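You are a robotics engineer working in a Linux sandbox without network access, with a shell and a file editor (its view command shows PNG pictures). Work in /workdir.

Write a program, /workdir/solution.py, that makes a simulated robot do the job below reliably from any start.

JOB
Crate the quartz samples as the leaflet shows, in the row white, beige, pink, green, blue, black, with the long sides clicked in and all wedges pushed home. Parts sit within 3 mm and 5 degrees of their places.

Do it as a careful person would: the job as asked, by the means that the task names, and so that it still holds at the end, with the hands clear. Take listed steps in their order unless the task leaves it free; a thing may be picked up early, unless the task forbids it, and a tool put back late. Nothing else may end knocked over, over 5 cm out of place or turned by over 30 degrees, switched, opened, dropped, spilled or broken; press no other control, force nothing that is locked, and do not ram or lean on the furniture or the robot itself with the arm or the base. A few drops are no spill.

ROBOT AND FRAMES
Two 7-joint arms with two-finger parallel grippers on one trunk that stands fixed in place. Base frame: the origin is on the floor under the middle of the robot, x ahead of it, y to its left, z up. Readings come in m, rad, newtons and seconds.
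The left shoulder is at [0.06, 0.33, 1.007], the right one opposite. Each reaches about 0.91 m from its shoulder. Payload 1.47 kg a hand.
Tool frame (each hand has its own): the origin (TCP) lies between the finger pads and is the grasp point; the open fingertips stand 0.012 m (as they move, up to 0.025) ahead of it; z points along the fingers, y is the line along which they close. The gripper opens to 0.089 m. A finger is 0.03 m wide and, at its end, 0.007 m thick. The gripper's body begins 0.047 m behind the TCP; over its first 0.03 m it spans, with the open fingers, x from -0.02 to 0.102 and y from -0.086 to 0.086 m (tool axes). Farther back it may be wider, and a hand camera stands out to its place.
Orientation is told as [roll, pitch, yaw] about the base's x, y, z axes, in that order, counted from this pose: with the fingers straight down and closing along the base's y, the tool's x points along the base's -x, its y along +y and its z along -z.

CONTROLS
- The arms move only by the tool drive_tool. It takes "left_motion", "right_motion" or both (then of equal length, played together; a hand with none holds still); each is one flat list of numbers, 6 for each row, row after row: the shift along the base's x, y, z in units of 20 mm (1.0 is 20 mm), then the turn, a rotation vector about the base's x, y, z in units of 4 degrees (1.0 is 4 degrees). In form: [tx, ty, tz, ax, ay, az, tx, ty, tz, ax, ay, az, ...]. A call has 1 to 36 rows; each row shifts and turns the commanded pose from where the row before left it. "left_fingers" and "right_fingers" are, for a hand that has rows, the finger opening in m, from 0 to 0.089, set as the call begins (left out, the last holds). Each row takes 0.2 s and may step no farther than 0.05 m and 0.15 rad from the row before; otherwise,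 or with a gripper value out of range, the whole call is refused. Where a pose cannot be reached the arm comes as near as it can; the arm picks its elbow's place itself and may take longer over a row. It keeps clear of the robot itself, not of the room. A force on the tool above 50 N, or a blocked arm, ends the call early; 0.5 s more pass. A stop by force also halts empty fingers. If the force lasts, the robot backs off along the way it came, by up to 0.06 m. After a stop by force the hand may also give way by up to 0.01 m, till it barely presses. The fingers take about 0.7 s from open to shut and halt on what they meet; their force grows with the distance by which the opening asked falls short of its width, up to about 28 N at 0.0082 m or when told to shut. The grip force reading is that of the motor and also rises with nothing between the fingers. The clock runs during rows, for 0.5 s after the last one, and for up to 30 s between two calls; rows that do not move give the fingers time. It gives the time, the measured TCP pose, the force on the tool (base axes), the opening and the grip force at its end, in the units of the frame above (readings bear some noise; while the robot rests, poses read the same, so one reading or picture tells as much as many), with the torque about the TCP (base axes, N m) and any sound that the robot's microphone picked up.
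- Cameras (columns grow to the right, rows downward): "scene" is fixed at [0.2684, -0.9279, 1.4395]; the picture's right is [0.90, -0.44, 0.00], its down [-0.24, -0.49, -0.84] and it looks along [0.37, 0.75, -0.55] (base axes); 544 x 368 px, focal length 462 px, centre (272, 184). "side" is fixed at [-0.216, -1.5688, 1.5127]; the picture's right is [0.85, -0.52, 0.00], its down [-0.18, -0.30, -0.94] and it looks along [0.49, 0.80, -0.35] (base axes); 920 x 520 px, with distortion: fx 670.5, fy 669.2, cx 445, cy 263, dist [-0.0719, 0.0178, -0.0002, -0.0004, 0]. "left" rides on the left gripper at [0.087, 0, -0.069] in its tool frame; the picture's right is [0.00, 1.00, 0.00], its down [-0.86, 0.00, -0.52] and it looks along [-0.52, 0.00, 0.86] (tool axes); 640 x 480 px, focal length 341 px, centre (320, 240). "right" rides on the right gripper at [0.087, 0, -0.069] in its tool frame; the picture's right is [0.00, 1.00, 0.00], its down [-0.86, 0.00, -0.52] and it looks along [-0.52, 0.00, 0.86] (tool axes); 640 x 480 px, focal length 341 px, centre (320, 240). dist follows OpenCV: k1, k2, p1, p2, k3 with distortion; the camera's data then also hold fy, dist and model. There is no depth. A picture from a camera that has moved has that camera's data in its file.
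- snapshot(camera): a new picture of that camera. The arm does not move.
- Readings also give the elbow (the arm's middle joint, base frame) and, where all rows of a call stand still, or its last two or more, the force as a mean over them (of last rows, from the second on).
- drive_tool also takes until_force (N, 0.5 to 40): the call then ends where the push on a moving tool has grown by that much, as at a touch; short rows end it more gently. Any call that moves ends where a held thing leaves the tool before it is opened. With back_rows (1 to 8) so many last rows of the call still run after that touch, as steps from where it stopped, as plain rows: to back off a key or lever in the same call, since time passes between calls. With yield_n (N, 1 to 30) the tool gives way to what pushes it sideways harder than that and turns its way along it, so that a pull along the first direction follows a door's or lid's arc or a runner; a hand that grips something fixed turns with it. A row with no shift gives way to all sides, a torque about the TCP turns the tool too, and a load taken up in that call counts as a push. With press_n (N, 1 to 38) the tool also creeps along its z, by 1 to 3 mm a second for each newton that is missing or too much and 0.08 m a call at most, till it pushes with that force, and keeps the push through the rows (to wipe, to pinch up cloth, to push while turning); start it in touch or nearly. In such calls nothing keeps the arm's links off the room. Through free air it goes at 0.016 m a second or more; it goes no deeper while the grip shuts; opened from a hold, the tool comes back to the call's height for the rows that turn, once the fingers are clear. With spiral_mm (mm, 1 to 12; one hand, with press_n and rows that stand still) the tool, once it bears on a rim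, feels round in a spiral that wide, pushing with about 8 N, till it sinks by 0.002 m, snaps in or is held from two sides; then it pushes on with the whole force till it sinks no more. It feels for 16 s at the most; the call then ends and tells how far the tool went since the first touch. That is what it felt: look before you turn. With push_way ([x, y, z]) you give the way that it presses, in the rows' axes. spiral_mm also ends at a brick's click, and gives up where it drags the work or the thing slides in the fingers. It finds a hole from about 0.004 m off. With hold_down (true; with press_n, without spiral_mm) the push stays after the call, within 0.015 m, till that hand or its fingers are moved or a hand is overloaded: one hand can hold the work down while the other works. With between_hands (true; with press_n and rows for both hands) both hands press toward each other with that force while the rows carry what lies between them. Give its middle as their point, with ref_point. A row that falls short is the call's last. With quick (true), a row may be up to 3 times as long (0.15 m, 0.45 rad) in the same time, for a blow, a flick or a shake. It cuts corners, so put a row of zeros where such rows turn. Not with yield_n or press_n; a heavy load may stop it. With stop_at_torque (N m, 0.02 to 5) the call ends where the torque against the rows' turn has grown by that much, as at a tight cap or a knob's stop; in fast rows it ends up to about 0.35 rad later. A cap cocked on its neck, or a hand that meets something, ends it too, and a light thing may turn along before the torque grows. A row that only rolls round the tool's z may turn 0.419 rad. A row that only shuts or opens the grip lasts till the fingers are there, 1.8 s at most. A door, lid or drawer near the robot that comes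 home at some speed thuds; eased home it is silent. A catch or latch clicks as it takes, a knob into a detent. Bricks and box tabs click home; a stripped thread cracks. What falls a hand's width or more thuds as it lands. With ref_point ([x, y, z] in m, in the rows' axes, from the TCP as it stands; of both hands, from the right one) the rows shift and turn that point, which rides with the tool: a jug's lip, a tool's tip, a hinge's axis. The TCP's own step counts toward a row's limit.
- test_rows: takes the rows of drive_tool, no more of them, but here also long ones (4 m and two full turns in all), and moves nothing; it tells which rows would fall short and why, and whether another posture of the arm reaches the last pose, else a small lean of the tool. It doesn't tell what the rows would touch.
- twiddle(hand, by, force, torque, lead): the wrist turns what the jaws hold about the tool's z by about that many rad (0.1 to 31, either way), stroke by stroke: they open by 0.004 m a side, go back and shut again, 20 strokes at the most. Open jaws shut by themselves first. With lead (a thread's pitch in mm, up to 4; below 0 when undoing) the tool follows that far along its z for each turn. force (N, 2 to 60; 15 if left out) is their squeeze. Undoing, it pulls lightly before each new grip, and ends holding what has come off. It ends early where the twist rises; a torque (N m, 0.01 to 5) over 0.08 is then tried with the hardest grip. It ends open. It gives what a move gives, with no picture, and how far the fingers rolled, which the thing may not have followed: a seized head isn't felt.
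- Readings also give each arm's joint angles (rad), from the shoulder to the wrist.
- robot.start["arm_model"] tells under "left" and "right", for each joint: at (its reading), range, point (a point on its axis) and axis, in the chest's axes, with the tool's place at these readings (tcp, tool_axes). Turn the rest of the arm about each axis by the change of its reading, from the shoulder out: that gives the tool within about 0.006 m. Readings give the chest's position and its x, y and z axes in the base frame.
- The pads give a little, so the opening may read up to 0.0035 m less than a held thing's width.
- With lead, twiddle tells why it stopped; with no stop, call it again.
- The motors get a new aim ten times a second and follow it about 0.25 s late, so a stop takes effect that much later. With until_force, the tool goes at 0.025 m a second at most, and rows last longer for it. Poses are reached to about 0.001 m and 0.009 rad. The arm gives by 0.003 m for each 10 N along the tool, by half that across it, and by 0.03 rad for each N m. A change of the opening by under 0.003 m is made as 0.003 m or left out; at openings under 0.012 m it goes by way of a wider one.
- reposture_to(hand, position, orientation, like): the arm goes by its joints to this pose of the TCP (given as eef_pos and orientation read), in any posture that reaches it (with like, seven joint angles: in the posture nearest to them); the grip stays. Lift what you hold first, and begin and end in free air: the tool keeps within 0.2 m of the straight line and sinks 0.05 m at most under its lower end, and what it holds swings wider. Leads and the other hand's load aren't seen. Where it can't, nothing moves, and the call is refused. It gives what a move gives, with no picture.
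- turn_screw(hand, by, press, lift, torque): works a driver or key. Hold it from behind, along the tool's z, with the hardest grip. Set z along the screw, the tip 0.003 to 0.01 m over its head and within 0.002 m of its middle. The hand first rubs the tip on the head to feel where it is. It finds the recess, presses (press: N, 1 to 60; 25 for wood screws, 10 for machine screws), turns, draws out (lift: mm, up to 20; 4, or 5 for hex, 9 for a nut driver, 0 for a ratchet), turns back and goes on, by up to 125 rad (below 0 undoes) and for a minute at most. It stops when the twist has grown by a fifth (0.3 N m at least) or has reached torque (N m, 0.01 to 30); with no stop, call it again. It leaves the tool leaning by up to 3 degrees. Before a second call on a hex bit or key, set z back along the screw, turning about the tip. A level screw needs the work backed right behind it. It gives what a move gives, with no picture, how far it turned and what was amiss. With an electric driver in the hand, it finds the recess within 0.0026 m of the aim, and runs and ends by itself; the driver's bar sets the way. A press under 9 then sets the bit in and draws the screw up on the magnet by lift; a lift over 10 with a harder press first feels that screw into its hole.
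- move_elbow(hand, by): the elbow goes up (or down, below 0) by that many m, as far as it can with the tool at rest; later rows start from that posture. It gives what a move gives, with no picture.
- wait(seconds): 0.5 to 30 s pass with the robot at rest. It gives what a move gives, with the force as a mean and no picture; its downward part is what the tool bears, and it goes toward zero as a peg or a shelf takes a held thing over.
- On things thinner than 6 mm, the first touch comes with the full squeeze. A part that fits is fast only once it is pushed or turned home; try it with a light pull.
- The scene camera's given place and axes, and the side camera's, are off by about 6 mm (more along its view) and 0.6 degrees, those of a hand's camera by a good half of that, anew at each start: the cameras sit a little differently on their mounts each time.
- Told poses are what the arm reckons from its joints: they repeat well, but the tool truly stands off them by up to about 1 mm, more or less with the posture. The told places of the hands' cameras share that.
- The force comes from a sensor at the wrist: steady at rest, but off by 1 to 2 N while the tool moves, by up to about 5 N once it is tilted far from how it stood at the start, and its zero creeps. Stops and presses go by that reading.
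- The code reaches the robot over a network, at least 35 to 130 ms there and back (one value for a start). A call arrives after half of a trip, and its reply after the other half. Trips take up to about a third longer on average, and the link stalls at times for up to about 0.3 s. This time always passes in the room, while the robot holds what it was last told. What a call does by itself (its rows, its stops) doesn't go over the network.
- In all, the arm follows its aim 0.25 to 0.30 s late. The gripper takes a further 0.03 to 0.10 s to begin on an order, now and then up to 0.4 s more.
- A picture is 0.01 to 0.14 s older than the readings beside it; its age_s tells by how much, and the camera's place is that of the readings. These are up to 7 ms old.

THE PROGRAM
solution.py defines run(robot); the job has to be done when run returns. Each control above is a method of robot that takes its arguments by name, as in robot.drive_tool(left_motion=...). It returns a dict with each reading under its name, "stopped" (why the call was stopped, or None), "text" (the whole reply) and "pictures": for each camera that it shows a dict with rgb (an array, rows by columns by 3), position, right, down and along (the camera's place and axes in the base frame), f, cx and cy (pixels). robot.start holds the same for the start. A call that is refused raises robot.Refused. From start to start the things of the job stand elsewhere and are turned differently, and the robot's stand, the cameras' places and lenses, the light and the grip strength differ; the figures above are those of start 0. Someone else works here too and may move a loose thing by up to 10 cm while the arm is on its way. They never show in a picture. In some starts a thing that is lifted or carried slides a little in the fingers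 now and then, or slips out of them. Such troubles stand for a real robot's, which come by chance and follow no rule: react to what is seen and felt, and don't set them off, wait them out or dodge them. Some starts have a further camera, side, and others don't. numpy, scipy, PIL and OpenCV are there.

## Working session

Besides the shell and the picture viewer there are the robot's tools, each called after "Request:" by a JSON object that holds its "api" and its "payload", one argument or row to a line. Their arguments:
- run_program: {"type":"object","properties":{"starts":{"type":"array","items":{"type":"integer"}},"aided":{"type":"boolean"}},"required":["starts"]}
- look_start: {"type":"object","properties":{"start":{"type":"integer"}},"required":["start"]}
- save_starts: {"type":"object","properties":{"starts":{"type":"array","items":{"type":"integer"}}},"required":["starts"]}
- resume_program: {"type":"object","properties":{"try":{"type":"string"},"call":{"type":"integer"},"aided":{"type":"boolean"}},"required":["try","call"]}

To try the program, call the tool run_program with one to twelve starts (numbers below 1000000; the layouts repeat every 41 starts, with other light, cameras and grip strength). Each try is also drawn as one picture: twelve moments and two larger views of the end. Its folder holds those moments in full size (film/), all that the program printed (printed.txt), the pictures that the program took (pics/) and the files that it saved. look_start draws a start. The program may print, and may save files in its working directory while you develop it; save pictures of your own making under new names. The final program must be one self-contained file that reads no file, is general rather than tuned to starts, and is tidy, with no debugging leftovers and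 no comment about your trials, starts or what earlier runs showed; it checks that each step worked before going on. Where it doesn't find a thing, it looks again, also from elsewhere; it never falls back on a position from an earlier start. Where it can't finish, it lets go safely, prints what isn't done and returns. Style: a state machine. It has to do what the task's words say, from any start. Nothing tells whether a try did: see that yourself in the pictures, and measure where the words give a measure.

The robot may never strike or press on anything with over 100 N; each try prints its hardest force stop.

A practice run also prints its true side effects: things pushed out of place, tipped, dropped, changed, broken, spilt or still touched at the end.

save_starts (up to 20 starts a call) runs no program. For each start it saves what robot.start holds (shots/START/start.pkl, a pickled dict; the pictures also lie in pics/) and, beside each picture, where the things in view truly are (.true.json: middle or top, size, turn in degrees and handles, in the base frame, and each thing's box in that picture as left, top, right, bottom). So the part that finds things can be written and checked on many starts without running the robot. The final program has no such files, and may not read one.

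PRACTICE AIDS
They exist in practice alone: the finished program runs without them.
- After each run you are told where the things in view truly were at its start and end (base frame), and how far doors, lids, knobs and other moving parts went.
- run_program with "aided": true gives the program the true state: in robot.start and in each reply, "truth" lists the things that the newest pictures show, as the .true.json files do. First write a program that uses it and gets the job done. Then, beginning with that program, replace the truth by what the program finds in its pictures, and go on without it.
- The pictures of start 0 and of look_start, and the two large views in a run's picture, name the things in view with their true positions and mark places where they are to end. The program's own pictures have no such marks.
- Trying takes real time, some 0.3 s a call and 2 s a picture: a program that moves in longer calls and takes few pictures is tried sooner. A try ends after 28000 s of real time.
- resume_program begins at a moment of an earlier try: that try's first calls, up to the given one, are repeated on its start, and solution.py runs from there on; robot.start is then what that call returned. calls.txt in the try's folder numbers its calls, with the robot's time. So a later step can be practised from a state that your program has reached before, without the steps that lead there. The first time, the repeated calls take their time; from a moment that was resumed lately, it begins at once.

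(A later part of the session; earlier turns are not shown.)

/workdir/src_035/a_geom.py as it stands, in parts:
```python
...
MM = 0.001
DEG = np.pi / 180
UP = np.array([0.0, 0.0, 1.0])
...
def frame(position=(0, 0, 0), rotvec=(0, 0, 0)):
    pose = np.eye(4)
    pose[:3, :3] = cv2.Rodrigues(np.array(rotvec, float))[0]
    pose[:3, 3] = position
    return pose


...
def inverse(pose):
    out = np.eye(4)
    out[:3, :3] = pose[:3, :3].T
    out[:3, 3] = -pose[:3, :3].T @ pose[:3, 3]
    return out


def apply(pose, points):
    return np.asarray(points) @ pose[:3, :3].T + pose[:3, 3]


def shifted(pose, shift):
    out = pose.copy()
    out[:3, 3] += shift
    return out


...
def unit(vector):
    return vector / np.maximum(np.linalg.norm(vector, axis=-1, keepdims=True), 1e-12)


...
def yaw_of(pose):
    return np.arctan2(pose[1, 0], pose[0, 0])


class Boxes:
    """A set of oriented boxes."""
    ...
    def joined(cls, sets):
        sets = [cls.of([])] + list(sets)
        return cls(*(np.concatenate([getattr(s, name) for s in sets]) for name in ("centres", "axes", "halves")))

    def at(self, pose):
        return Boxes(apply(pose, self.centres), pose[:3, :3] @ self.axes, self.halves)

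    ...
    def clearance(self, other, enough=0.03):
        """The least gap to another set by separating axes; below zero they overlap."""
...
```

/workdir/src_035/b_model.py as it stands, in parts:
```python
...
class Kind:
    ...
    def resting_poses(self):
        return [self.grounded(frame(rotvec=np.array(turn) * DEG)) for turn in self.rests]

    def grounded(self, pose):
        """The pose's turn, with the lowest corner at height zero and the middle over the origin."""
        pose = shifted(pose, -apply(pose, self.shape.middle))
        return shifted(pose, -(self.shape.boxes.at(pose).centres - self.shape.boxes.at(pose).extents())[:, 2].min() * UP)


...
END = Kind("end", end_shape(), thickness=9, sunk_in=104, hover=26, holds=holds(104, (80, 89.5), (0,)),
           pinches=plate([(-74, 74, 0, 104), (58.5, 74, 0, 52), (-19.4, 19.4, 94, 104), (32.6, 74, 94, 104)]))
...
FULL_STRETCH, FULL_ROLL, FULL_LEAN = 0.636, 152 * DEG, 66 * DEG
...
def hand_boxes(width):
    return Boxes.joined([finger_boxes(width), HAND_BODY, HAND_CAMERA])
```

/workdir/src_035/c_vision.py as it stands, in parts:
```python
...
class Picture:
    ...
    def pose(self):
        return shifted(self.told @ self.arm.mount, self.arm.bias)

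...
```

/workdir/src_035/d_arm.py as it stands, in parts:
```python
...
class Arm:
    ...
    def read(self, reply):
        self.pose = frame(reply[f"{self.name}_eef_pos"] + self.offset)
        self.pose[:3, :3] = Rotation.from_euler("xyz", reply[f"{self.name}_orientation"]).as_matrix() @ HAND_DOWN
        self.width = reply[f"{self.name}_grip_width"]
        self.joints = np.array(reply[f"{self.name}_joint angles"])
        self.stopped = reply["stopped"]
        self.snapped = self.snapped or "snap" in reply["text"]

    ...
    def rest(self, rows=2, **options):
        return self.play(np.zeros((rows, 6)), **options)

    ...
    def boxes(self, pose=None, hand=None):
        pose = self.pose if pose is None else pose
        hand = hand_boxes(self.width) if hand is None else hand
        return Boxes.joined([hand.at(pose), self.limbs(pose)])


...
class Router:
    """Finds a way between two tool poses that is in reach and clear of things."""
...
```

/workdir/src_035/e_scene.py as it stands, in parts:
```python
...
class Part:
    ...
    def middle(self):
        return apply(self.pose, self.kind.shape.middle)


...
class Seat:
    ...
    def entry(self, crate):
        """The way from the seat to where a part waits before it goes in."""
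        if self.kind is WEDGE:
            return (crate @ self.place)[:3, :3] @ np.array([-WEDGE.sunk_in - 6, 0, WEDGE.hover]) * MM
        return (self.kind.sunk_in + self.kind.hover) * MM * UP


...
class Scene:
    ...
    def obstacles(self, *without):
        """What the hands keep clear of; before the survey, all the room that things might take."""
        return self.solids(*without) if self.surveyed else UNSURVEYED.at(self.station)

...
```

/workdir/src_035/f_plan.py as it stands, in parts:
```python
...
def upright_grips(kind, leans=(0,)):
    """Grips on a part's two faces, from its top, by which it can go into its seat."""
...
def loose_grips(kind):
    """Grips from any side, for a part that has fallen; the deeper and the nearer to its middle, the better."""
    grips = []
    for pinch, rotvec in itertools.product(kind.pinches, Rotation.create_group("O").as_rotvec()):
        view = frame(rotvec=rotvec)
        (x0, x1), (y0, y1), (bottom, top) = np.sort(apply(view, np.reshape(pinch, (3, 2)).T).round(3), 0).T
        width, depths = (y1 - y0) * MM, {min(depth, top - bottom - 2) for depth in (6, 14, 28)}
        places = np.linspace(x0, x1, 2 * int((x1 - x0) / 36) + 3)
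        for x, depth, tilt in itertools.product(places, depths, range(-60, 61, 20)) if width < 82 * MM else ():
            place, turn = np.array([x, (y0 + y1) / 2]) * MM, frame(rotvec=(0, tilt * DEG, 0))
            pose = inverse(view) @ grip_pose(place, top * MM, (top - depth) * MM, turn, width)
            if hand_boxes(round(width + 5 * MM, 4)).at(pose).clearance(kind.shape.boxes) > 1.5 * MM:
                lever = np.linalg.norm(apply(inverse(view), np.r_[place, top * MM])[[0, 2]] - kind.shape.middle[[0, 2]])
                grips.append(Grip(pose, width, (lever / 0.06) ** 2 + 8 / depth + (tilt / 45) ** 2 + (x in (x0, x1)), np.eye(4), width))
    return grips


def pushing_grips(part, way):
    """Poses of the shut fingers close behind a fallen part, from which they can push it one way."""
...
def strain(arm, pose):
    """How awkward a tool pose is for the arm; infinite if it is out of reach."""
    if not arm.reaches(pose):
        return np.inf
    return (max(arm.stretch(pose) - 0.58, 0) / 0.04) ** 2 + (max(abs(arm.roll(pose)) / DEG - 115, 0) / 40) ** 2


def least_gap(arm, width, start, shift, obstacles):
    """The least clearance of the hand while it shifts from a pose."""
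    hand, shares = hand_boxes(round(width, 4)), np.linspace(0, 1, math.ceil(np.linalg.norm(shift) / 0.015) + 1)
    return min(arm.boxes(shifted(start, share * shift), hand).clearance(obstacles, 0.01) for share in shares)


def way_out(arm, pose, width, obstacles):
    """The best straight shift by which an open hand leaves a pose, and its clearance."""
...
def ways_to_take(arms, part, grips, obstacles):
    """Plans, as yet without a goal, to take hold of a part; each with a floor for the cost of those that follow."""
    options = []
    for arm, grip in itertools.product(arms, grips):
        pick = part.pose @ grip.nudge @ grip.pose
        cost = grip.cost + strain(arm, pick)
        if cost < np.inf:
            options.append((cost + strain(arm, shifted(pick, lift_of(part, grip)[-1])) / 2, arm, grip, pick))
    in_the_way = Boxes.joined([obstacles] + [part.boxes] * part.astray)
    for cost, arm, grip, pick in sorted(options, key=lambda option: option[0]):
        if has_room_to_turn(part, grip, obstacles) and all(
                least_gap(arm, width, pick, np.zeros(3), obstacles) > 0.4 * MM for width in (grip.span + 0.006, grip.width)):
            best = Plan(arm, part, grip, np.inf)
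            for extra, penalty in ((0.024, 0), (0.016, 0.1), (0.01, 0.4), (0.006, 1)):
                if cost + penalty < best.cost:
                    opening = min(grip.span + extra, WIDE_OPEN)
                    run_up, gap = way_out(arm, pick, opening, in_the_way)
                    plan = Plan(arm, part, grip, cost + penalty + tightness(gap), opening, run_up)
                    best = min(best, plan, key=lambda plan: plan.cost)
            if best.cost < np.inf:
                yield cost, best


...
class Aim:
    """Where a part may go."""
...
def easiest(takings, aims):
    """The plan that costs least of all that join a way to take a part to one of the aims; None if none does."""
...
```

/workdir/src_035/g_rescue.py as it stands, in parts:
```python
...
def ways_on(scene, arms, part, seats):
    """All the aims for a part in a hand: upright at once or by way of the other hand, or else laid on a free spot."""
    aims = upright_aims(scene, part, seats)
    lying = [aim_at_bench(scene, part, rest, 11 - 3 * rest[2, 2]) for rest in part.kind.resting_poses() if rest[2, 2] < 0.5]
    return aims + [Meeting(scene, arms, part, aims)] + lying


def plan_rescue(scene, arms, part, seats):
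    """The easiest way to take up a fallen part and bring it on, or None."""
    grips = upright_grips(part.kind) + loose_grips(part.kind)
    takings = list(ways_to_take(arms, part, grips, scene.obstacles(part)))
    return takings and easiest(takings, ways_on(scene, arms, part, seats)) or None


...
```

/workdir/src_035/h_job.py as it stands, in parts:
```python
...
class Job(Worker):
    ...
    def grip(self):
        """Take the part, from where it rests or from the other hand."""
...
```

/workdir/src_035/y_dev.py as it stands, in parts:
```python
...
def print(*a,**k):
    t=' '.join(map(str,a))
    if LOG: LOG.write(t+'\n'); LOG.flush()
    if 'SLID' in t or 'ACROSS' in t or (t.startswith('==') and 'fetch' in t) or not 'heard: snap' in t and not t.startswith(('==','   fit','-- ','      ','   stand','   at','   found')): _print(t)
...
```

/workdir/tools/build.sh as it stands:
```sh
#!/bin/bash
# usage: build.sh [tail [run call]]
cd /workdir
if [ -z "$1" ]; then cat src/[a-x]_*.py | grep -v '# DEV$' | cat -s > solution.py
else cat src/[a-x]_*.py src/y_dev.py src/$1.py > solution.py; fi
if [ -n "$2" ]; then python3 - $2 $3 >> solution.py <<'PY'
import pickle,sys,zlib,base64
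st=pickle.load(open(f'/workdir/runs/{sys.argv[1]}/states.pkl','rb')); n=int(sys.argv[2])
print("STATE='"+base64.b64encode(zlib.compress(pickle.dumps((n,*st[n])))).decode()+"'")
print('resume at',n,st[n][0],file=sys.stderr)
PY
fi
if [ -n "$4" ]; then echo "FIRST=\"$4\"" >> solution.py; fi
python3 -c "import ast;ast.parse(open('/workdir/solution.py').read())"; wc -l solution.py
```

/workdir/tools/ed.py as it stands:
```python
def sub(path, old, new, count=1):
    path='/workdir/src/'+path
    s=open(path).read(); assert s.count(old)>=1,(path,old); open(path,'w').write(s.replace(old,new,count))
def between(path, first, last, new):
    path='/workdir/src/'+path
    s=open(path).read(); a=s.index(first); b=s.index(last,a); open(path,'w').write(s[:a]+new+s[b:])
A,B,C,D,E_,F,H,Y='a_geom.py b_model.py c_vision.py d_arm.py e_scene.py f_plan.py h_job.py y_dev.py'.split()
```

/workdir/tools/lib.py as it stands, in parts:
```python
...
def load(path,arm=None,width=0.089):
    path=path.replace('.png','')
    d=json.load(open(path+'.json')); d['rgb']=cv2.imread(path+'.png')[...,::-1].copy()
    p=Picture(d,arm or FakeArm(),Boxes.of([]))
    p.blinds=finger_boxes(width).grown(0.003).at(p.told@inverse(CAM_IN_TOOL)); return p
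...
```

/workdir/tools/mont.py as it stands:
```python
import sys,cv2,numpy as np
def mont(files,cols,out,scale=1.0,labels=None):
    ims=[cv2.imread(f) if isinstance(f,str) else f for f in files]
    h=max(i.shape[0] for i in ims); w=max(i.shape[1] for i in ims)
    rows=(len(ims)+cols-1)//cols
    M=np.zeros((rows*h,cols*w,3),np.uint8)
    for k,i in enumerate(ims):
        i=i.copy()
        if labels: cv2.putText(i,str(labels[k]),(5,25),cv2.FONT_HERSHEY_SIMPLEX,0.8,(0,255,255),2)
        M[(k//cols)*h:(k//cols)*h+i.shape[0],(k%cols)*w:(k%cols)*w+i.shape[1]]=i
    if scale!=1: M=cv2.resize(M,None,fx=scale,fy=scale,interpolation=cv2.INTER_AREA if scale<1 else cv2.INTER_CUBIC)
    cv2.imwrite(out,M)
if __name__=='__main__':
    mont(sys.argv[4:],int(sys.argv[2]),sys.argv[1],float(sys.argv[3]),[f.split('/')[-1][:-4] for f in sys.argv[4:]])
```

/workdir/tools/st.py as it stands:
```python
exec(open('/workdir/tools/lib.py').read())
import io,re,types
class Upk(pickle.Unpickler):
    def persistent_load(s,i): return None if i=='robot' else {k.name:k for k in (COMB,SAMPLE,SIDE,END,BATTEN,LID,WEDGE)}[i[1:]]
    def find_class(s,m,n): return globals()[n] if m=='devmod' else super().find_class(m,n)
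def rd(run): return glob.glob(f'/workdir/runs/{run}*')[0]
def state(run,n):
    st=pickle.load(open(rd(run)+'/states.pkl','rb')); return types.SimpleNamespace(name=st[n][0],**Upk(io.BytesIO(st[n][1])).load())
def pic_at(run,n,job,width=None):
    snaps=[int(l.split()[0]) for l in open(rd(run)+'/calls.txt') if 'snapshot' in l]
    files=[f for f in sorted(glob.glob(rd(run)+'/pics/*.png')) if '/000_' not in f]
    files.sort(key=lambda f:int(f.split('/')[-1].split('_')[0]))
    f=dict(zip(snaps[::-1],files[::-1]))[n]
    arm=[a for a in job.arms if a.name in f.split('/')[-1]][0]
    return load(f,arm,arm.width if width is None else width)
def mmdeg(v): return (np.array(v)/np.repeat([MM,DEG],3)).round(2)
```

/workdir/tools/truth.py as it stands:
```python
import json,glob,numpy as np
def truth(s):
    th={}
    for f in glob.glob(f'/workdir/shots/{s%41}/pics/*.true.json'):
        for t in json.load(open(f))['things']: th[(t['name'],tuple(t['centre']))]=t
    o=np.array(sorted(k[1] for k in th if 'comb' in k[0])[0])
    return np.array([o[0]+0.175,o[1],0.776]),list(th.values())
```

View /workdir/runs/035_start137/film.png

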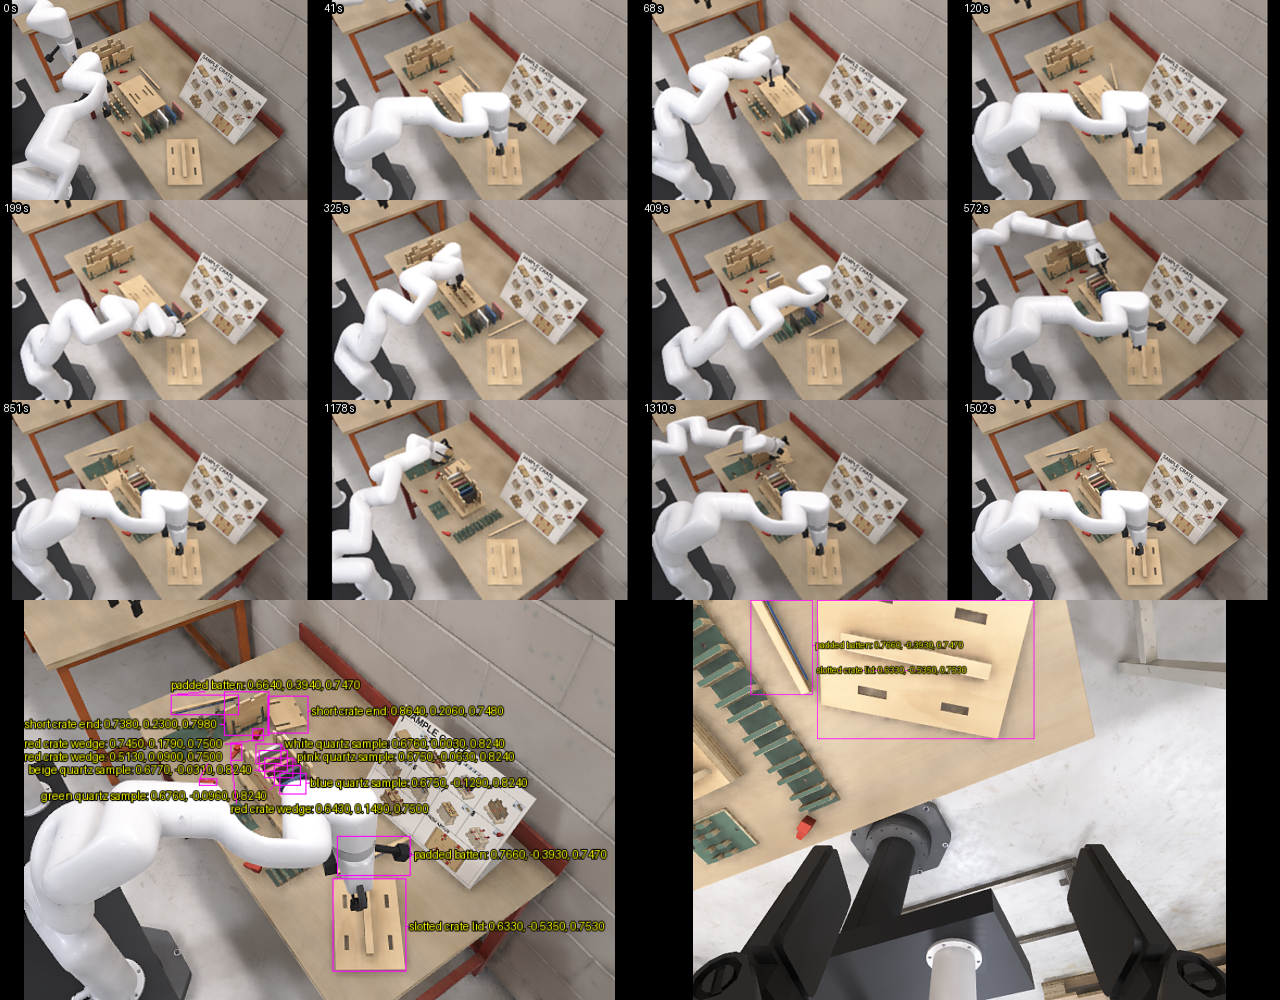

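```bash
cd /workdir; cat tools/lib.py; cat > tools/t22.py <<'E'
exec(open('/workdir/tools/st.py').read())
J=state('035_start137',318); sc=J.scene
ims=[pic_at('035_start137',n,J).rgb[...,::-1] for n in (257,259,263,322)]
cv2.imwrite('/workdir/view/a.png',np.vstack([np.hstack(ims[:2]),np.hstack(ims[2:])]))
print(sc.station[:3,3],yaw_of(sc.station)/DEG)
for p in sc.parts:
    if not p.seated: print(p.kind.name,(apply(inverse(sc.station),p.middle)*1000).round(),p.astray)
E
python3 tools/t22.py
```

```text
import glob,json,pickle,sys,time
src=''.join(open(f).read() for f in sorted(glob.glob('/workdir/src/[a-x]_*.py')))
exec(compile(src,'core','exec'))
sys.path.insert(0,'/workdir/tools')
from truth import truth
from mont import mont
np.set_printoptions(precision=4,suppress=True,linewidth=160)
class FakeArm:
    def __init__(s): s.mount=np.eye(4); s.bias=np.zeros(3)
CAM_IN_TOOL=np.eye(4); CAM_IN_TOOL[:3,:3]=Rotation.from_matrix(np.array([[0,1,0],[-0.855,0,-0.519],[-0.519,0,0.855]]).T).as_matrix(); CAM_IN_TOOL[:3,3]=[0.087,0,-0.069]
def load(path,arm=None,width=0.089):
    path=path.replace('.png','')
    d=json.load(open(path+'.json')); d['rgb']=cv2.imread(path+'.png')[...,::-1].copy()
    p=Picture(d,arm or FakeArm(),Boxes.of([]))
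    p.blinds=finger_boxes(width).grown(0.003).at(p.told@inverse(CAM_IN_TOOL)); return p
def draw(pic,items,obst=None,k=2):
    im=cv2.resize(np.ascontiguousarray(pic.rgb[...,::-1]),None,fx=k,fy=k,interpolation=cv2.INTER_CUBIC)
    for it in items:
        shape,pose=it[:2]; col=it[2] if len(it)>2 else (0,255,0)
        idx=visible_edges(pic,shape,pose,obst or Boxes.of([]))
        if len(idx):
            px,n=edge_lines(pic,shape,pose,idx)
            for p,nn in zip(px,n):
                t=np.array([nn[1],-nn[0]])*1.5; a=((p+0.5)*k-0.5+t)*16; b=((p+0.5)*k-0.5-t)*16
                cv2.line(im,tuple(a.astype(int)),tuple(b.astype(int)),col,1,cv2.LINE_AA,4)
    return im
def robot_of(s):
    class R: start=pickle.load(open(f'/workdir/shots/{s}/start.pkl','rb'))
    return R
def part_from_truth(t):
    c=np.array(t['centre']); n=t['name']; yaw=t['yaw']*DEG
    if 'wedge' in n:
        p=frame(c,(0,0,yaw+np.pi/2))@frame((-0.015,0,-0.010)); return Part(WEDGE,p)
    if 'batten' in n: return Part(BATTEN,frame(c,(0,0,yaw))@frame((0,0,-0.0075)))
    if 'lid' in n: return Part(LID,frame(c,(0,0,yaw))@frame((0,0,-0.0135)))
def true_scene(s):
    P,th=truth(s); sc=Scene(frame(P),frame(P),[],None,True)
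    for k,st in((COMB,COMB_STANDS),(SIDE,SIDE_STANDS),(END,END_STANDS)): sc.parts+=[Part(k,sc.station@x,sunk=22) for x in st]
    sc.parts+=[Part(SAMPLE,sc.station@x,c,22) for x,c in zip(SAMPLE_STANDS,'beige green black white blue pink'.split())]
    for t in th:
        p=part_from_truth(t)
        if p: p.pose[2,3]=0.74; sc.parts.append(p)
    return sc
def survey_of(run):
    s=int(run.split('start')[1]); cal=pickle.load(open(f'/workdir/runs/{run}/cal.pkl','rb'))
    arms={}
    for n in cal:
        a=FakeArm(); a.mount=cal[n][0]; a.bias=cal['left'][1][:3,3]-cal[n][1][:3,3]; arms[n]=a
    pics=[load(f,arms[f.split('_')[-1][:-4]]) for f in sorted(glob.glob(f'/workdir/runs/{run}/pics/*_left.png')+glob.glob(f'/workdir/runs/{run}/pics/*_right.png')) if '/000_' not in f]
    tr=true_scene(s); sc=Scene(cal['left'][1],cal['left'][1],[],None,True)
    for k,st in((COMB,COMB_STANDS),(SIDE,SIDE_STANDS),(END,END_STANDS),(SAMPLE,SAMPLE_STANDS)): sc.parts+=[Part(k,sc.station@x,sunk=22) for x in st]
    return sc,pics,tr
RUNS='007_start8 007_start29 009_start18 009_start12 009_start22 009_start25 009_start33 009_start34 009_start3 010_start36'.split()
[ 0.6762 -0.0799  0.7764] -0.15088179490048134
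end [ 63. 310.  22.] False
lid [ -40. -456.  -23.] False
batten [-11. 474. -28.] False
wedge [-162.  170.  -26.] False
wedge [-197. -157.  -27.] False
end [-64. 200. -15.] True
wedge [ 20. 231. -26.] False
batten [  93. -314.  -29.] False
```

View /workdir/view/a.png

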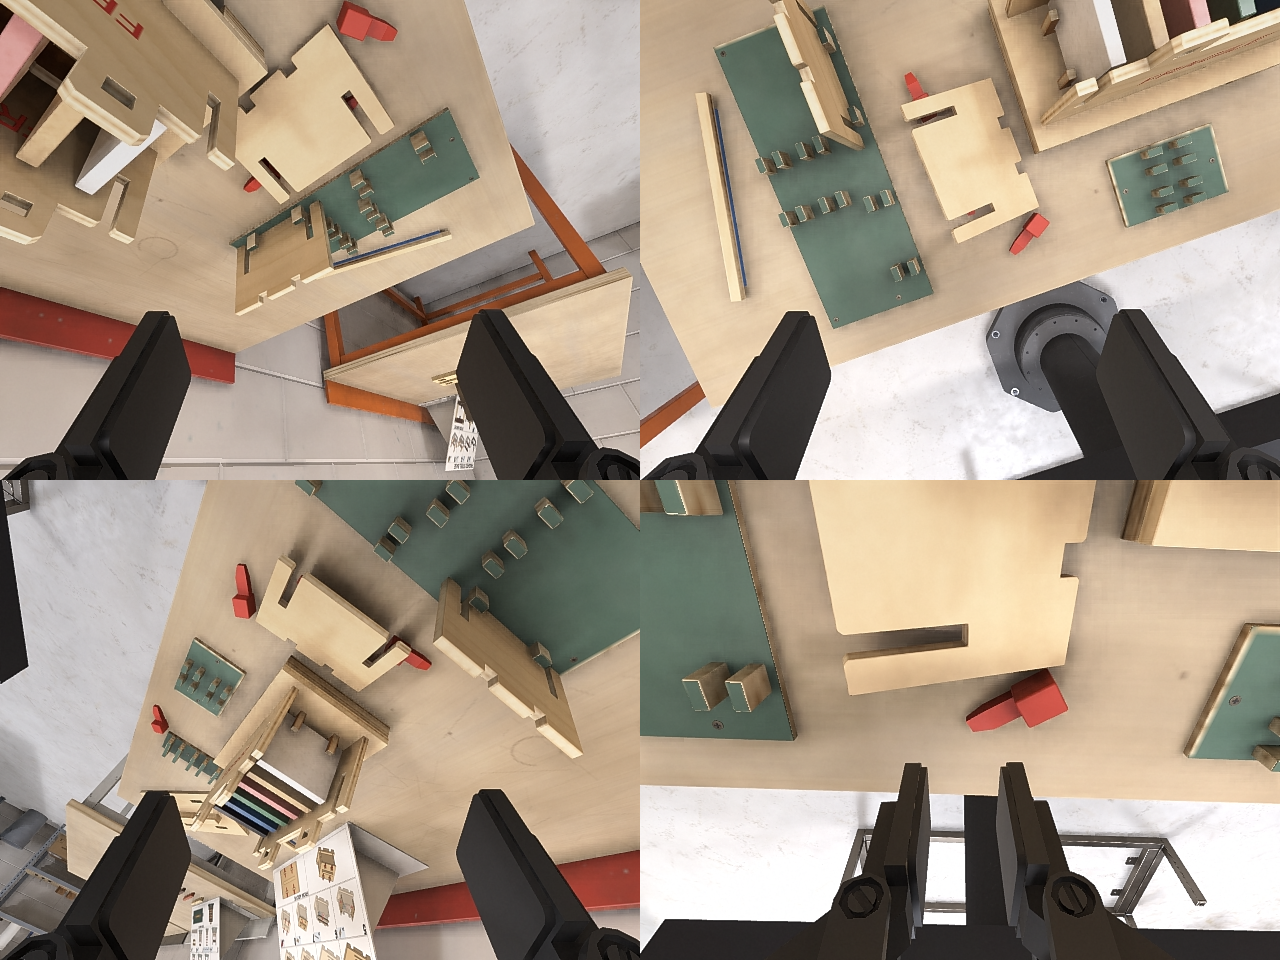

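```bash
cd /workdir; cat > tools/t22.py <<'E'
exec(open('/workdir/tools/st.py').read())
def desc(pl):
    if not pl: return 'NONE'
    g=pl.grip; z=pl.pick[:3,2]
    what='shove %s'%(-pl.entry[:2]*1000).round() if not g.width else 'take' if pl.goal is None else 'seat' if pl.seat else 'hand z%.2f'%(pl.goal[2,3]) if pl.handing else 'up' if pl.goal[2,2]>0.9 else 'lay'
    return f"{what} {pl.arm.name[0]} w{g.width*1000:.0f} at{(g.pose[:3,3]*1000).round()} zl{g.pose[:3,2].round(2)} z{z.round(2)} c{pl.cost:.1f}"
J=state('035_start137',318); sc=J.scene
part=[p for p in sc.parts if p.astray][0]
grips=upright_grips(END)+loose_grips(END)
import collections
print(len(grips),collections.Counter(round(g.width*1000,1) for g in grips))
obs=sc.obstacles(part)
st=collections.Counter()
for arm in J.arms:
  for g in grips:
    pick=part.pose@g.pose; w=round(g.width*1000,1)
    if strain(arm,pick)==np.inf: st[w,'reach']+=1; continue
    if least_gap(arm,g.span+0.006,pick,np.zeros(3),obs)<0.4*MM: st[w,'obst']+=1; continue
    gap=way_out(arm,pick,g.span+0.006,Boxes.joined([obs,part.boxes]))[1]
    if gap<0.4*MM: st[w,'way']+=1; print(w,'way',round(gap*1000,1),(g.pose[:3,3]*1000).round(),g.pose[:3,2].round(2)) if st[w,'way']<6 else 0; continue
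    st[w,'ok']+=1
print(sorted(st.items()))
tk=list(ways_to_take(J.arms,part,grips,obs)); print(len(tk))
for f,t in tk[:10]: print(desc(t))
E
python3 tools/t22.py
```

```text
3042 Counter({9.0: 2856, np.float64(41.4): 124, np.float64(38.8): 62})
[((9.0, 'reach'), 5712), ((np.float64(38.8), 'obst'), 10), ((np.float64(38.8), 'reach'), 114), ((np.float64(41.4), 'obst'), 26), ((np.float64(41.4), 'reach'), 222)]
0
```

```bash
cd /workdir; cat > /tmp/e1.py <<'E'
exec(open('/workdir/tools/ed.py').read()); G='g_rescue.py'
sub(F,"if hand_boxes(round(width + 5 * MM, 4)).at(pose).clearance(kind.shape.boxes) > 1.5 * MM:",
      "if hand_boxes(round(width + 3 * MM, 4)).at(pose).clearance(kind.shape.boxes) > 1.2 * MM:")
sub(F,"((0.024, 0), (0.016, 0.1), (0.01, 0.4), (0.006, 1))","((0.024, 0), (0.016, 0.1), (0.01, 0.4), (0.006, 1), (0.003, 3))")
s=open('/workdir/src/g_rescue.py').read()
i=s.index('def plan_rescue')
s=s[:i]+'''def grips_from_above(part):
    """The grips on a fallen part, as it lies, that lean no more than a hand can."""
    grips = upright_grips(part.kind) + loose_grips(part.kind)
    return [grip for grip in grips if part.pose[2, :3] @ grip.pose[:3, 2] < -math.cos(FULL_LEAN)]


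def plan_rescue(scene, arms, part, seats):
    """The easiest way to take up a fallen part and bring it on, or None."""
    takings = list(ways_to_take(arms, part, grips_from_above(part), scene.obstacles(part)))
    return takings and easiest(takings, ways_on(scene, arms, part, seats)) or None


def settled(part, floor):
    """The part as it will lie once it is free of what it leans on."""
    up = max((part.pose[:3, :3] @ rest[2, :3] for rest in part.kind.resting_poses()), key=lambda up: up[2])
    turn = unit(np.cross(up, UP)) * math.acos(min(up[2], 1))
    return replace(part, sunk=0, pose=shifted(part.kind.grounded(frame(rotvec=turn) @ part.pose), (*part.middle[:2], floor)))


def shoves(scene, part, way):
    """The lengths, in steps of a centimetre, by which a part can be pushed one way without meeting anything."""
    obstacles = scene.obstacles(part)
    for length in np.arange(0.01, 0.2, 0.01):
        near_edge = way[0] < 0 and part.middle[0] + length * way[0] < scene.at(-195, 0, 0)[0]
        if near_edge or part.boxes.at(frame(length * way + 4 * MM * UP)).clearance(obstacles) < -0.06 * length:
            return
        yield length


def plan_shoving(scene, arms, part):
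    """A push that brings a part to where it is easier to grip, or None; never twice quite the same."""
    things, obstacles, lying = scene.things(part), scene.obstacles(part), settled(part, scene.bench)
    grips, plans = grips_from_above(lying), []

    def drawback(shift):
        moved = replace(lying, pose=shifted(lying.pose, shift))
        takings = [plan.cost for _, plan in itertools.islice(ways_to_take(arms, moved, grips, obstacles), 6)]
        far = max(min(np.linalg.norm((moved.middle - arm.shoulder)[:2]) for arm in arms) - 0.62, 0)
        return (np.mean((takings + [12] * 6)[:6]) + 60 * far - 100 * moved.boxes.clearance(things)
                + 0.03 / np.linalg.norm(shift) + Router.random.uniform(0, 1))

    x, y, _ = part.pose[:3, np.abs(part.pose[2, :3]).argmin()]
    for heading in math.atan2(y, x) + np.arange(12) * np.pi / 6:
        way = np.array([math.cos(heading), math.sin(heading), 0])
        lengths = list(shoves(scene, part, way))[::-3]
        takings = lengths and list(ways_to_take(arms, part, pushing_grips(part, way), obstacles))
        aims = [Aim([shifted(part.pose, length * way)], -length * way, obstacles, drawback(length * way))
                for length in lengths if takings]
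        plans.append(easiest(takings, aims))
    return min(filter(None, plans), key=lambda plan: plan.cost, default=None)
'''
open('/workdir/src/g_rescue.py','w').write(s)
E
python3 /tmp/e1.py; cat >> tools/t22.py <<'E'
seats=[s for s in J.seats if not s.part][:2]
t=time.time(); print(desc(plan_rescue(sc,J.arms,part,seats)),time.time()-t)
for n in (318,341,364,388,414,439):
    J=state('035_start137',n); sc=J.scene; part=[p for p in sc.parts if p.astray][0]
    t=time.time(); print(n,(apply(inverse(sc.station),part.middle)*1000).round(),desc(plan_rescue(sc,J.arms,part,seats)),round(time.time()-t))
    t=time.time(); pl=plan_shoving(sc,J.arms,part); print('     ',desc(pl),round(time.time()-t))
E
python3 tools/t22.py
```

```text
3444 Counter({9.0: 2866, np.float64(15.5): 368, np.float64(41.4): 140, np.float64(38.8): 70})
15.5 way 0.0 [66. 26. 33.] [-0.   -0.77  0.64]
15.5 way -0.0 [66. 25. 32.] [-0.   -0.77  0.64]
15.5 way 0.0 [66. 26. 25.] [-0.   -0.94  0.34]
15.5 way -0.0 [66. 25. 24.] [-0.   -0.94  0.34]
15.5 way 0.0 [66. 26. 12.] [-0.   -0.94  0.34]
[((9.0, 'reach'), 5732), ((np.float64(15.5), 'obst'), 92), ((np.float64(15.5), 'reach'), 516), ((np.float64(15.5), 'way'), 128), ((np.float64(38.8), 'obst'), 12), ((np.float64(38.8), 'reach'), 128), ((np.float64(41.4), 'obst'), 32), ((np.float64(41.4), 'reach'), 248)]
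128
take r w16 at[-66.  25.  41.] zl[-0.   -0.94 -0.34] z[-0.02  0.63 -0.78] c6.6
take l w16 at[-66.  25.  41.] zl[ 0.   -0.94 -0.34] z[-0.02  0.63 -0.78] c6.6
take r w16 at[-66.  25.  41.] zl[ 0.   -0.94 -0.34] z[-0.02  0.63 -0.78] c6.6
take l w16 at[66. 25. 24.] zl[-0.   -0.94  0.34] z[ 0.   -0.02 -1.  ] c6.7
take l w16 at[-66.  25.  24.] zl[ 0.   -0.94  0.34] z[ 0.   -0.02 -1.  ] c6.7
take r w16 at[-66.  25.  28.] zl[-0.   -0.94 -0.34] z[-0.02  0.63 -0.78] c6.7
take l w16 at[66. 25. 24.] zl[ 0.   -0.94  0.34] z[ 0.   -0.02 -1.  ] c6.7
take l w16 at[-66.  25.  28.] zl[ 0.   -0.94 -0.34] z[-0.02  0.63 -0.78] c6.7
take l w16 at[-66.  25.  24.] zl[-0.   -0.94  0.34] z[ 0.   -0.02 -1.  ] c6.7
take r w16 at[-66.  25.  28.] zl[ 0.   -0.94 -0.34] z[-0.02  0.63 -0.78] c6.7
hand z0.79 l w16 at[66. 25. 24.] zl[-0.   -0.94  0.34] z[ 0.   -0.02 -1.  ] c10.7 9.981953144073486
318 [-64. 200. -15.] hand z0.79 l w16 at[66. 25. 24.] zl[-0.   -0.94  0.34] z[ 0.   -0.02 -1.  ] c10.7 10
      shove [ 27. -14.] l w0 at[-95.   3.  -7.] zl[-0.   -0.95  0.33] z[ 0. -0. -1.] c8.7 60
341 [ 83. 184. -21.] hand z0.79 l w16 at[-66.  25.  24.] zl[-0.   -0.94  0.34] z[-0.01 -0.12 -0.99] c10.7 2
      shove [-33.  23.] l w0 at[74. 34. 88.] zl[ 0.56 -0.67  0.48] z[ 0.53 -0.36 -0.77] c18.1 10
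364 [ 83. 183. -21.] hand z0.79 l w16 at[-66.  25.  24.] zl[-0.   -0.94  0.34] z[-0.01 -0.12 -0.99] c10.8 2
      shove [-50.  34.] l w0 at[74. 34. 88.] zl[ 0.56 -0.67  0.48] z[ 0.53 -0.36 -0.77] c14.8 10
388 [100. 197. -21.] hand z0.79 l w16 at[-66.  25.  -2.] zl[-0.   -0.94  0.34] z[ 0.02 -0.13 -0.99] c12.1 2
      shove [-56.  21.] l w0 at[59. 35. 79.] zl[ 0.56 -0.68  0.48] z[ 0.6  -0.22 -0.77] c19.4 15
414 [152. 244. -28.] hand z0.79 l w16 at[-66.  25.  24.] zl[-0.   -0.94  0.34] z[ 0.18 -0.22 -0.96] c11.1 2
      shove [-11. -28.] l w0 at[ 91.  23. -21.] zl[ 0.04 -0.66  0.75] z[ 0.46 -0.53 -0.71] c22.9 13
439 [188. 287. -29.] hand z0.79 l w16 at[-66.  25.  -2.] zl[-0.   -0.94  0.34] z[ 0.27 -0.06 -0.96] c13.7 3
      shove [ 11. -38.] l w0 at[ 97.  21. -14.] zl[-0.13 -0.85  0.51] z[ 0.41 -0.23 -0.88] c21.5 19
```

```bash
cd /workdir; cat src/z_one.py src/z_drop.py src/z_run.py; tools/build.sh z_one 035_start137 318; echo 'COUNT=30' >> solution.py
```

```text
class One(DevJob):
    def check(s):
        s.left=getattr(s,'left',COUNT)-1
        nxt=super().check()
        return nxt if s.left else None
def run(robot):
    dev_run(robot,globals().get('STATE'),One,first=globals().get('FIRST'))
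STOP_LOST=True
COUNT=1
class Dropper(DevJob):
    """Lets each part fall once, by opening the fingers at a chosen share of its way."""
    def carry(s):
        plan=s.plan; arm=plan.arm; key=s.seats.index(plan.seat or s.step())
        done=s.__dict__.setdefault('dropped',set())
        if plan.seat and key in DROPS and key not in done:
            done.add(key); share=DROPS[key]
            poses=s.route(arm,shifted(plan.goal,plan.entry)@arm.grasp,arm.width,400)
            cut=poses[:int(share*len(poses))]
            if cut: arm.follow(cut,rest=1)
            print('DROP',s.robot.n,plan.seat,share,np.round(arm.held_pose()[:3,3]*1000))
            arm.rest(2,fingers=arm.width+0.004); arm.nudge(0.045*UP,pace=0.02); arm.rest(3,fingers=0)
            s.check_hold(arm)
        return super().carry()
    def check(s):
        nxt=super().check()
        return nxt if sum(bool(x.part) for x in s.seats)<UNTIL else None
def run(robot):
    dev_run(robot,globals().get('STATE'),Dropper,first=globals().get('FIRST'))
STOP_LOST=True
def run(robot):
    dev_run(robot,globals().get('STATE'),first=globals().get('FIRST'))
2623 solution.pyresume at 318 rescue
```

Request:
{"api": "resume_program", "payload": {
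  "try": "035_start137",
  "call": 318
}}

```text
start 137: the program ran to its end; ended at 1323 s after 168 calls; force stops 0; side effects: none; picture: runs/036_start137/film.png
truly, at the start (base frame, m): notched comb middle [0.5, -0.08, 0.766], turned -90.0 degrees; short crate end middle [0.562, 0.23, 0.798], turned 0.0 degrees; padded batten middle [0.664, 0.394, 0.747], turned 165.0 degrees; notched comb middle [0.544, -0.08, 0.766], turned -90.0 degrees; short crate end middle [0.738, 0.23, 0.798], turned 0.0 degrees; padded batten middle [0.797, 0.024, 0.747], turned -89.0 degrees; white quartz sample middle [0.675, -0.295, 0.786], turned -90.0 degrees; beige quartz sample middle [0.525, -0.295, 0.786], turned -90.0 degrees; pink quartz sample middle [0.775, -0.295, 0.786], turned -90.0 degrees; green quartz sample middle [0.575, -0.295, 0.786], turned -90.0 degrees; blue quartz sample middle [0.725, -0.295, 0.786], turned -90.0 degrees; black quartz sample middle [0.625, -0.295, 0.786], turned -90.0 degrees; slotted crate lid middle [0.633, -0.535, 0.753], turned -124.0 degrees; red crate wedge middle [0.514, 0.091, 0.75], turned 39.0 degrees; red crate wedge middle [0.693, 0.161, 0.75], turned -111.0 degrees; red crate wedge middle [0.61, 0.1, 0.75], turned 22.0 degrees
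truly, at the end (base frame, m): notched comb middle [0.649, -0.08, 0.785], turned -90.0 degrees; short crate end middle [0.675, -0.184, 0.828], turned 0.0 degrees; notched comb middle [0.701, -0.08, 0.785], turned -90.0 degrees; short crate end middle [0.675, 0.025, 0.828], turned 0.0 degrees; padded batten middle [0.701, -0.079, 0.872], turned -90.0 degrees; white quartz sample middle [0.676, 0.003, 0.824], turned 179.0 degrees; beige quartz sample middle [0.677, -0.031, 0.824], turned 180.0 degrees; pink quartz sample middle [0.675, -0.063, 0.824], turned 180.0 degrees; green quartz sample middle [0.676, -0.096, 0.824], turned 180.0 degrees; blue quartz sample middle [0.675, -0.129, 0.824], turned 0.0 degrees; black quartz sample middle [0.676, -0.162, 0.824], turned 0.0 degrees; slotted crate lid middle [0.675, -0.079, 0.894], turned 90.0 degrees; red crate wedge middle [0.621, -0.134, 0.899], turned -90.0 degrees; red crate wedge middle [0.621, -0.024, 0.899], turned -90.0 degrees; red crate wedge middle [0.582, 0.141, 0.75], turned 90.0 degrees; red crate wedge middle [0.729, -0.134, 0.899], turned 90.0 degrees
== #318 HAND fetch end fetch-astray w16: left tilt-180 lean-70 tw0 x66 z24 open18 cost10.7
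   fit hand 2 0.36 240 slid 0.54 240 [ 0.8  0.7 -0.9  0.   0.5  0.1] ACROSS
   SLID 334 None
== #334 right end fetch-astray w9: right tilt8 lean0 tw0 x-2 z115 open33 cost0.8
   fit hand 2 0.56 254 slid 0.67 254 [ 0.4  0.2 -1.5 -0.   0.   0.1] ACROSS
   fit hand 2 0.54 128 slid 0.63 126 [-0.1  0.3 -1.1 -0.  -0.1  0. ] ACROSS
   fit hand 2 0.44 109 slid 0.59 115 [ 0.7  0.5 -0.7 -0.  -0.4  0.1] ACROSS
second look 409 near batten
   fit hand 2 0.49 127 slid 0.52 124 [ 0.8  0.  -1.9  0.   3.4 -0. ] ACROSS
   fit hand 2 0.32 156 slid 0.64 154 [ 0.2  0.6  1.3 -0.  -1.9  0. ] ACROSS
   SLID 479 near left wedge
STOP: lost
Not done: far left wedge.
real 450.6175193786621
```

```bash
cd /workdir; python3 -c "
import pickle; st=pickle.load(open('runs/036_start137/states.pkl','rb')); print([(k,v[0]) for k,v in st.items()][-6:])"; tail -3 runs/036_start137/calls.txt | cut -c1-150
```

```text
[(469, 'grip'), (473, 'carry'), (479, 'push_in'), (483, 'release'), (485, 'check'), (486, 'choose')]
484 1321.0 s drive_tool
485 1322.9 s drive_tool
486 1323.0 s snapshot
```

```bash
cd /workdir; tools/build.sh z_run 036_start137 486
```

```text
2616 solution.pyresume at 486 choose
```

Request:
{"api": "resume_program", "payload": {
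  "try": "036_start137",
  "call": 486
}}

```text
start 137: the program ran to its end; ended at 1965 s after 208 calls; force stops 0; side effects: none; picture: runs/037_start137/film.png
truly, at the start (base frame, m): notched comb middle [0.5, -0.08, 0.766], turned -90.0 degrees; short crate end middle [0.562, 0.23, 0.798], turned 0.0 degrees; padded batten middle [0.664, 0.394, 0.747], turned 165.0 degrees; notched comb middle [0.544, -0.08, 0.766], turned -90.0 degrees; short crate end middle [0.738, 0.23, 0.798], turned 0.0 degrees; padded batten middle [0.797, 0.024, 0.747], turned -89.0 degrees; white quartz sample middle [0.675, -0.295, 0.786], turned -90.0 degrees; beige quartz sample middle [0.525, -0.295, 0.786], turned -90.0 degrees; pink quartz sample middle [0.775, -0.295, 0.786], turned -90.0 degrees; green quartz sample middle [0.575, -0.295, 0.786], turned -90.0 degrees; blue quartz sample middle [0.725, -0.295, 0.786], turned -90.0 degrees; black quartz sample middle [0.625, -0.295, 0.786], turned -90.0 degrees; slotted crate lid middle [0.633, -0.535, 0.753], turned -124.0 degrees; red crate wedge middle [0.514, 0.091, 0.75], turned 39.0 degrees; red crate wedge middle [0.693, 0.161, 0.75], turned -111.0 degrees; red crate wedge middle [0.61, 0.1, 0.75], turned 22.0 degrees
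truly, at the end (base frame, m): notched comb middle [0.649, -0.08, 0.785], turned -90.0 degrees; short crate end middle [0.675, -0.184, 0.828], turned 0.0 degrees; padded batten middle [0.649, -0.08, 0.872], turned 90.0 degrees; notched comb middle [0.701, -0.08, 0.785], turned -90.0 degrees; short crate end middle [0.675, 0.025, 0.828], turned 0.0 degrees; padded batten middle [0.701, -0.079, 0.872], turned -90.0 degrees; white quartz sample middle [0.676, 0.003, 0.824], turned 179.0 degrees; beige quartz sample middle [0.677, -0.031, 0.824], turned 180.0 degrees; pink quartz sample middle [0.675, -0.063, 0.824], turned 180.0 degrees; green quartz sample middle [0.676, -0.096, 0.824], turned 180.0 degrees; blue quartz sample middle [0.675, -0.129, 0.824], turned 0.0 degrees; black quartz sample middle [0.676, -0.162, 0.824], turned 0.0 degrees; slotted crate lid middle [0.675, -0.079, 0.894], turned 90.0 degrees; red crate wedge middle [0.621, -0.134, 0.899], turned -90.0 degrees; red crate wedge middle [0.729, -0.025, 0.899], turned 90.0 degrees; red crate wedge middle [0.621, -0.025, 0.899], turned -90.0 degrees
STOCK wedge False 0 [583.8 140.8 750.4] [0. 0. 1.]
   #523 t=1432 r21  [596.6 142.8 970.8] F=[0.2, -1.5, 0.9] w=0.0 row 7 : the held thing left the tool
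Trouble in carry: stopped on the way: stopped in row 7 (right hand): the held thing left the tool; the commanded pose is now the measured one

   ^ 523
STOCK wedge True 0 [539.7  89.  749.8] [-0. -1.  0.]
== #540 fetch wedge fetch-astray w22: left tilt-0 lean30 tw0 x0 z32 open46 cost7.2
   fit hand 2 0.49 35 slid 0.56 33 [-0.2  0.1  2.6  0.  -5.2 -0. ] ACROSS
   SLID 555 None
STOCK wedge False 0 [521.5  39.8 750.4] [0. 0. 1.]
STOCK wedge True 22 [633.  -24.8 900. ] [-0.02  0.07  1.  ]
Trouble in inspect: the near left wedge isn't in its place

   ^ 569
STOCK wedge True 0 [535.8 -34.5 756.3] [-0.01 -0.02  1.  ]
== #583 fetch wedge fetch-astray w18: left tilt-16 lean0 tw0 x-3 z29 open42 cost4.2
   fit hand 2 0.54 128 slid 0.55 129 [-0.6  0.4  0.2 -0.   0.6  0. ] ACROSS
STOCK wedge False 0 [582.1 114.8 750.4] [0. 0. 1.]
   fit hand 2 0.25 168 slid 0.5 164 [-0.2  0.7 -0.7 -0.  -1.3  0.1] ACROSS
   SLID 621 far left wedge
   #637 t=1789 l18  [534.1  -8.4 936.9] F=[-0.6, 1.4, 1.5] w=0.0 heard: thud | row 12 : the held thing left the tool
Trouble in carry: stopped on the way: stopped in row 12 (left hand): the held thing left the tool; the commanded pose is now the measured one

   ^ 637
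STOCK wedge True 0 [523.3  14.7 749.7] [ 0. -1. -0.]
solution.py:2574: RuntimeWarning: invalid value encountered in arcsin
  return f"{pl.seat or ('HAND ' if pl.handing else 'SHOVE ' if not g.width else '')+'fetch '+pl.part.kind.name}{' fetch-astray w%.0f'%(g.width*1000) if pl.part.astray else ''}: {pl.arm.name} tilt{np.degrees(np.arctan2(z[0],-z[2])):.0f} lean{np.degrees(np.arcsin(z[1])):.0f} tw{yaw_of(g.nudge)/DEG:.0f} x{g.pose[0,3]*1000:.0f} z{g.pose[2,3]*1000:.0f} open{pl.opening*1000:.0f} cost{pl.cost:.1f}"
== #653 HAND fetch wedge fetch-astray w10: right tilt21 leannan tw0 x41 z5 open34 cost5.8
   fit hand 2 0.47 94 slid 0.54 101 [ 0.7 -0.1 -0.4  0.  -1.7 -0. ] ACROSS
   SLID 665 None
== #665 near left wedge fetch-astray w18: left tilt8 lean0 tw0 x-9 z28 open42 cost0.5
   fit hand 2 0.6 156 slid 0.62 162 [ 0.   0.6  0.5 -0.   0.9  0.1] ACROSS
The samples are crated.
real 577.1824457645416
```

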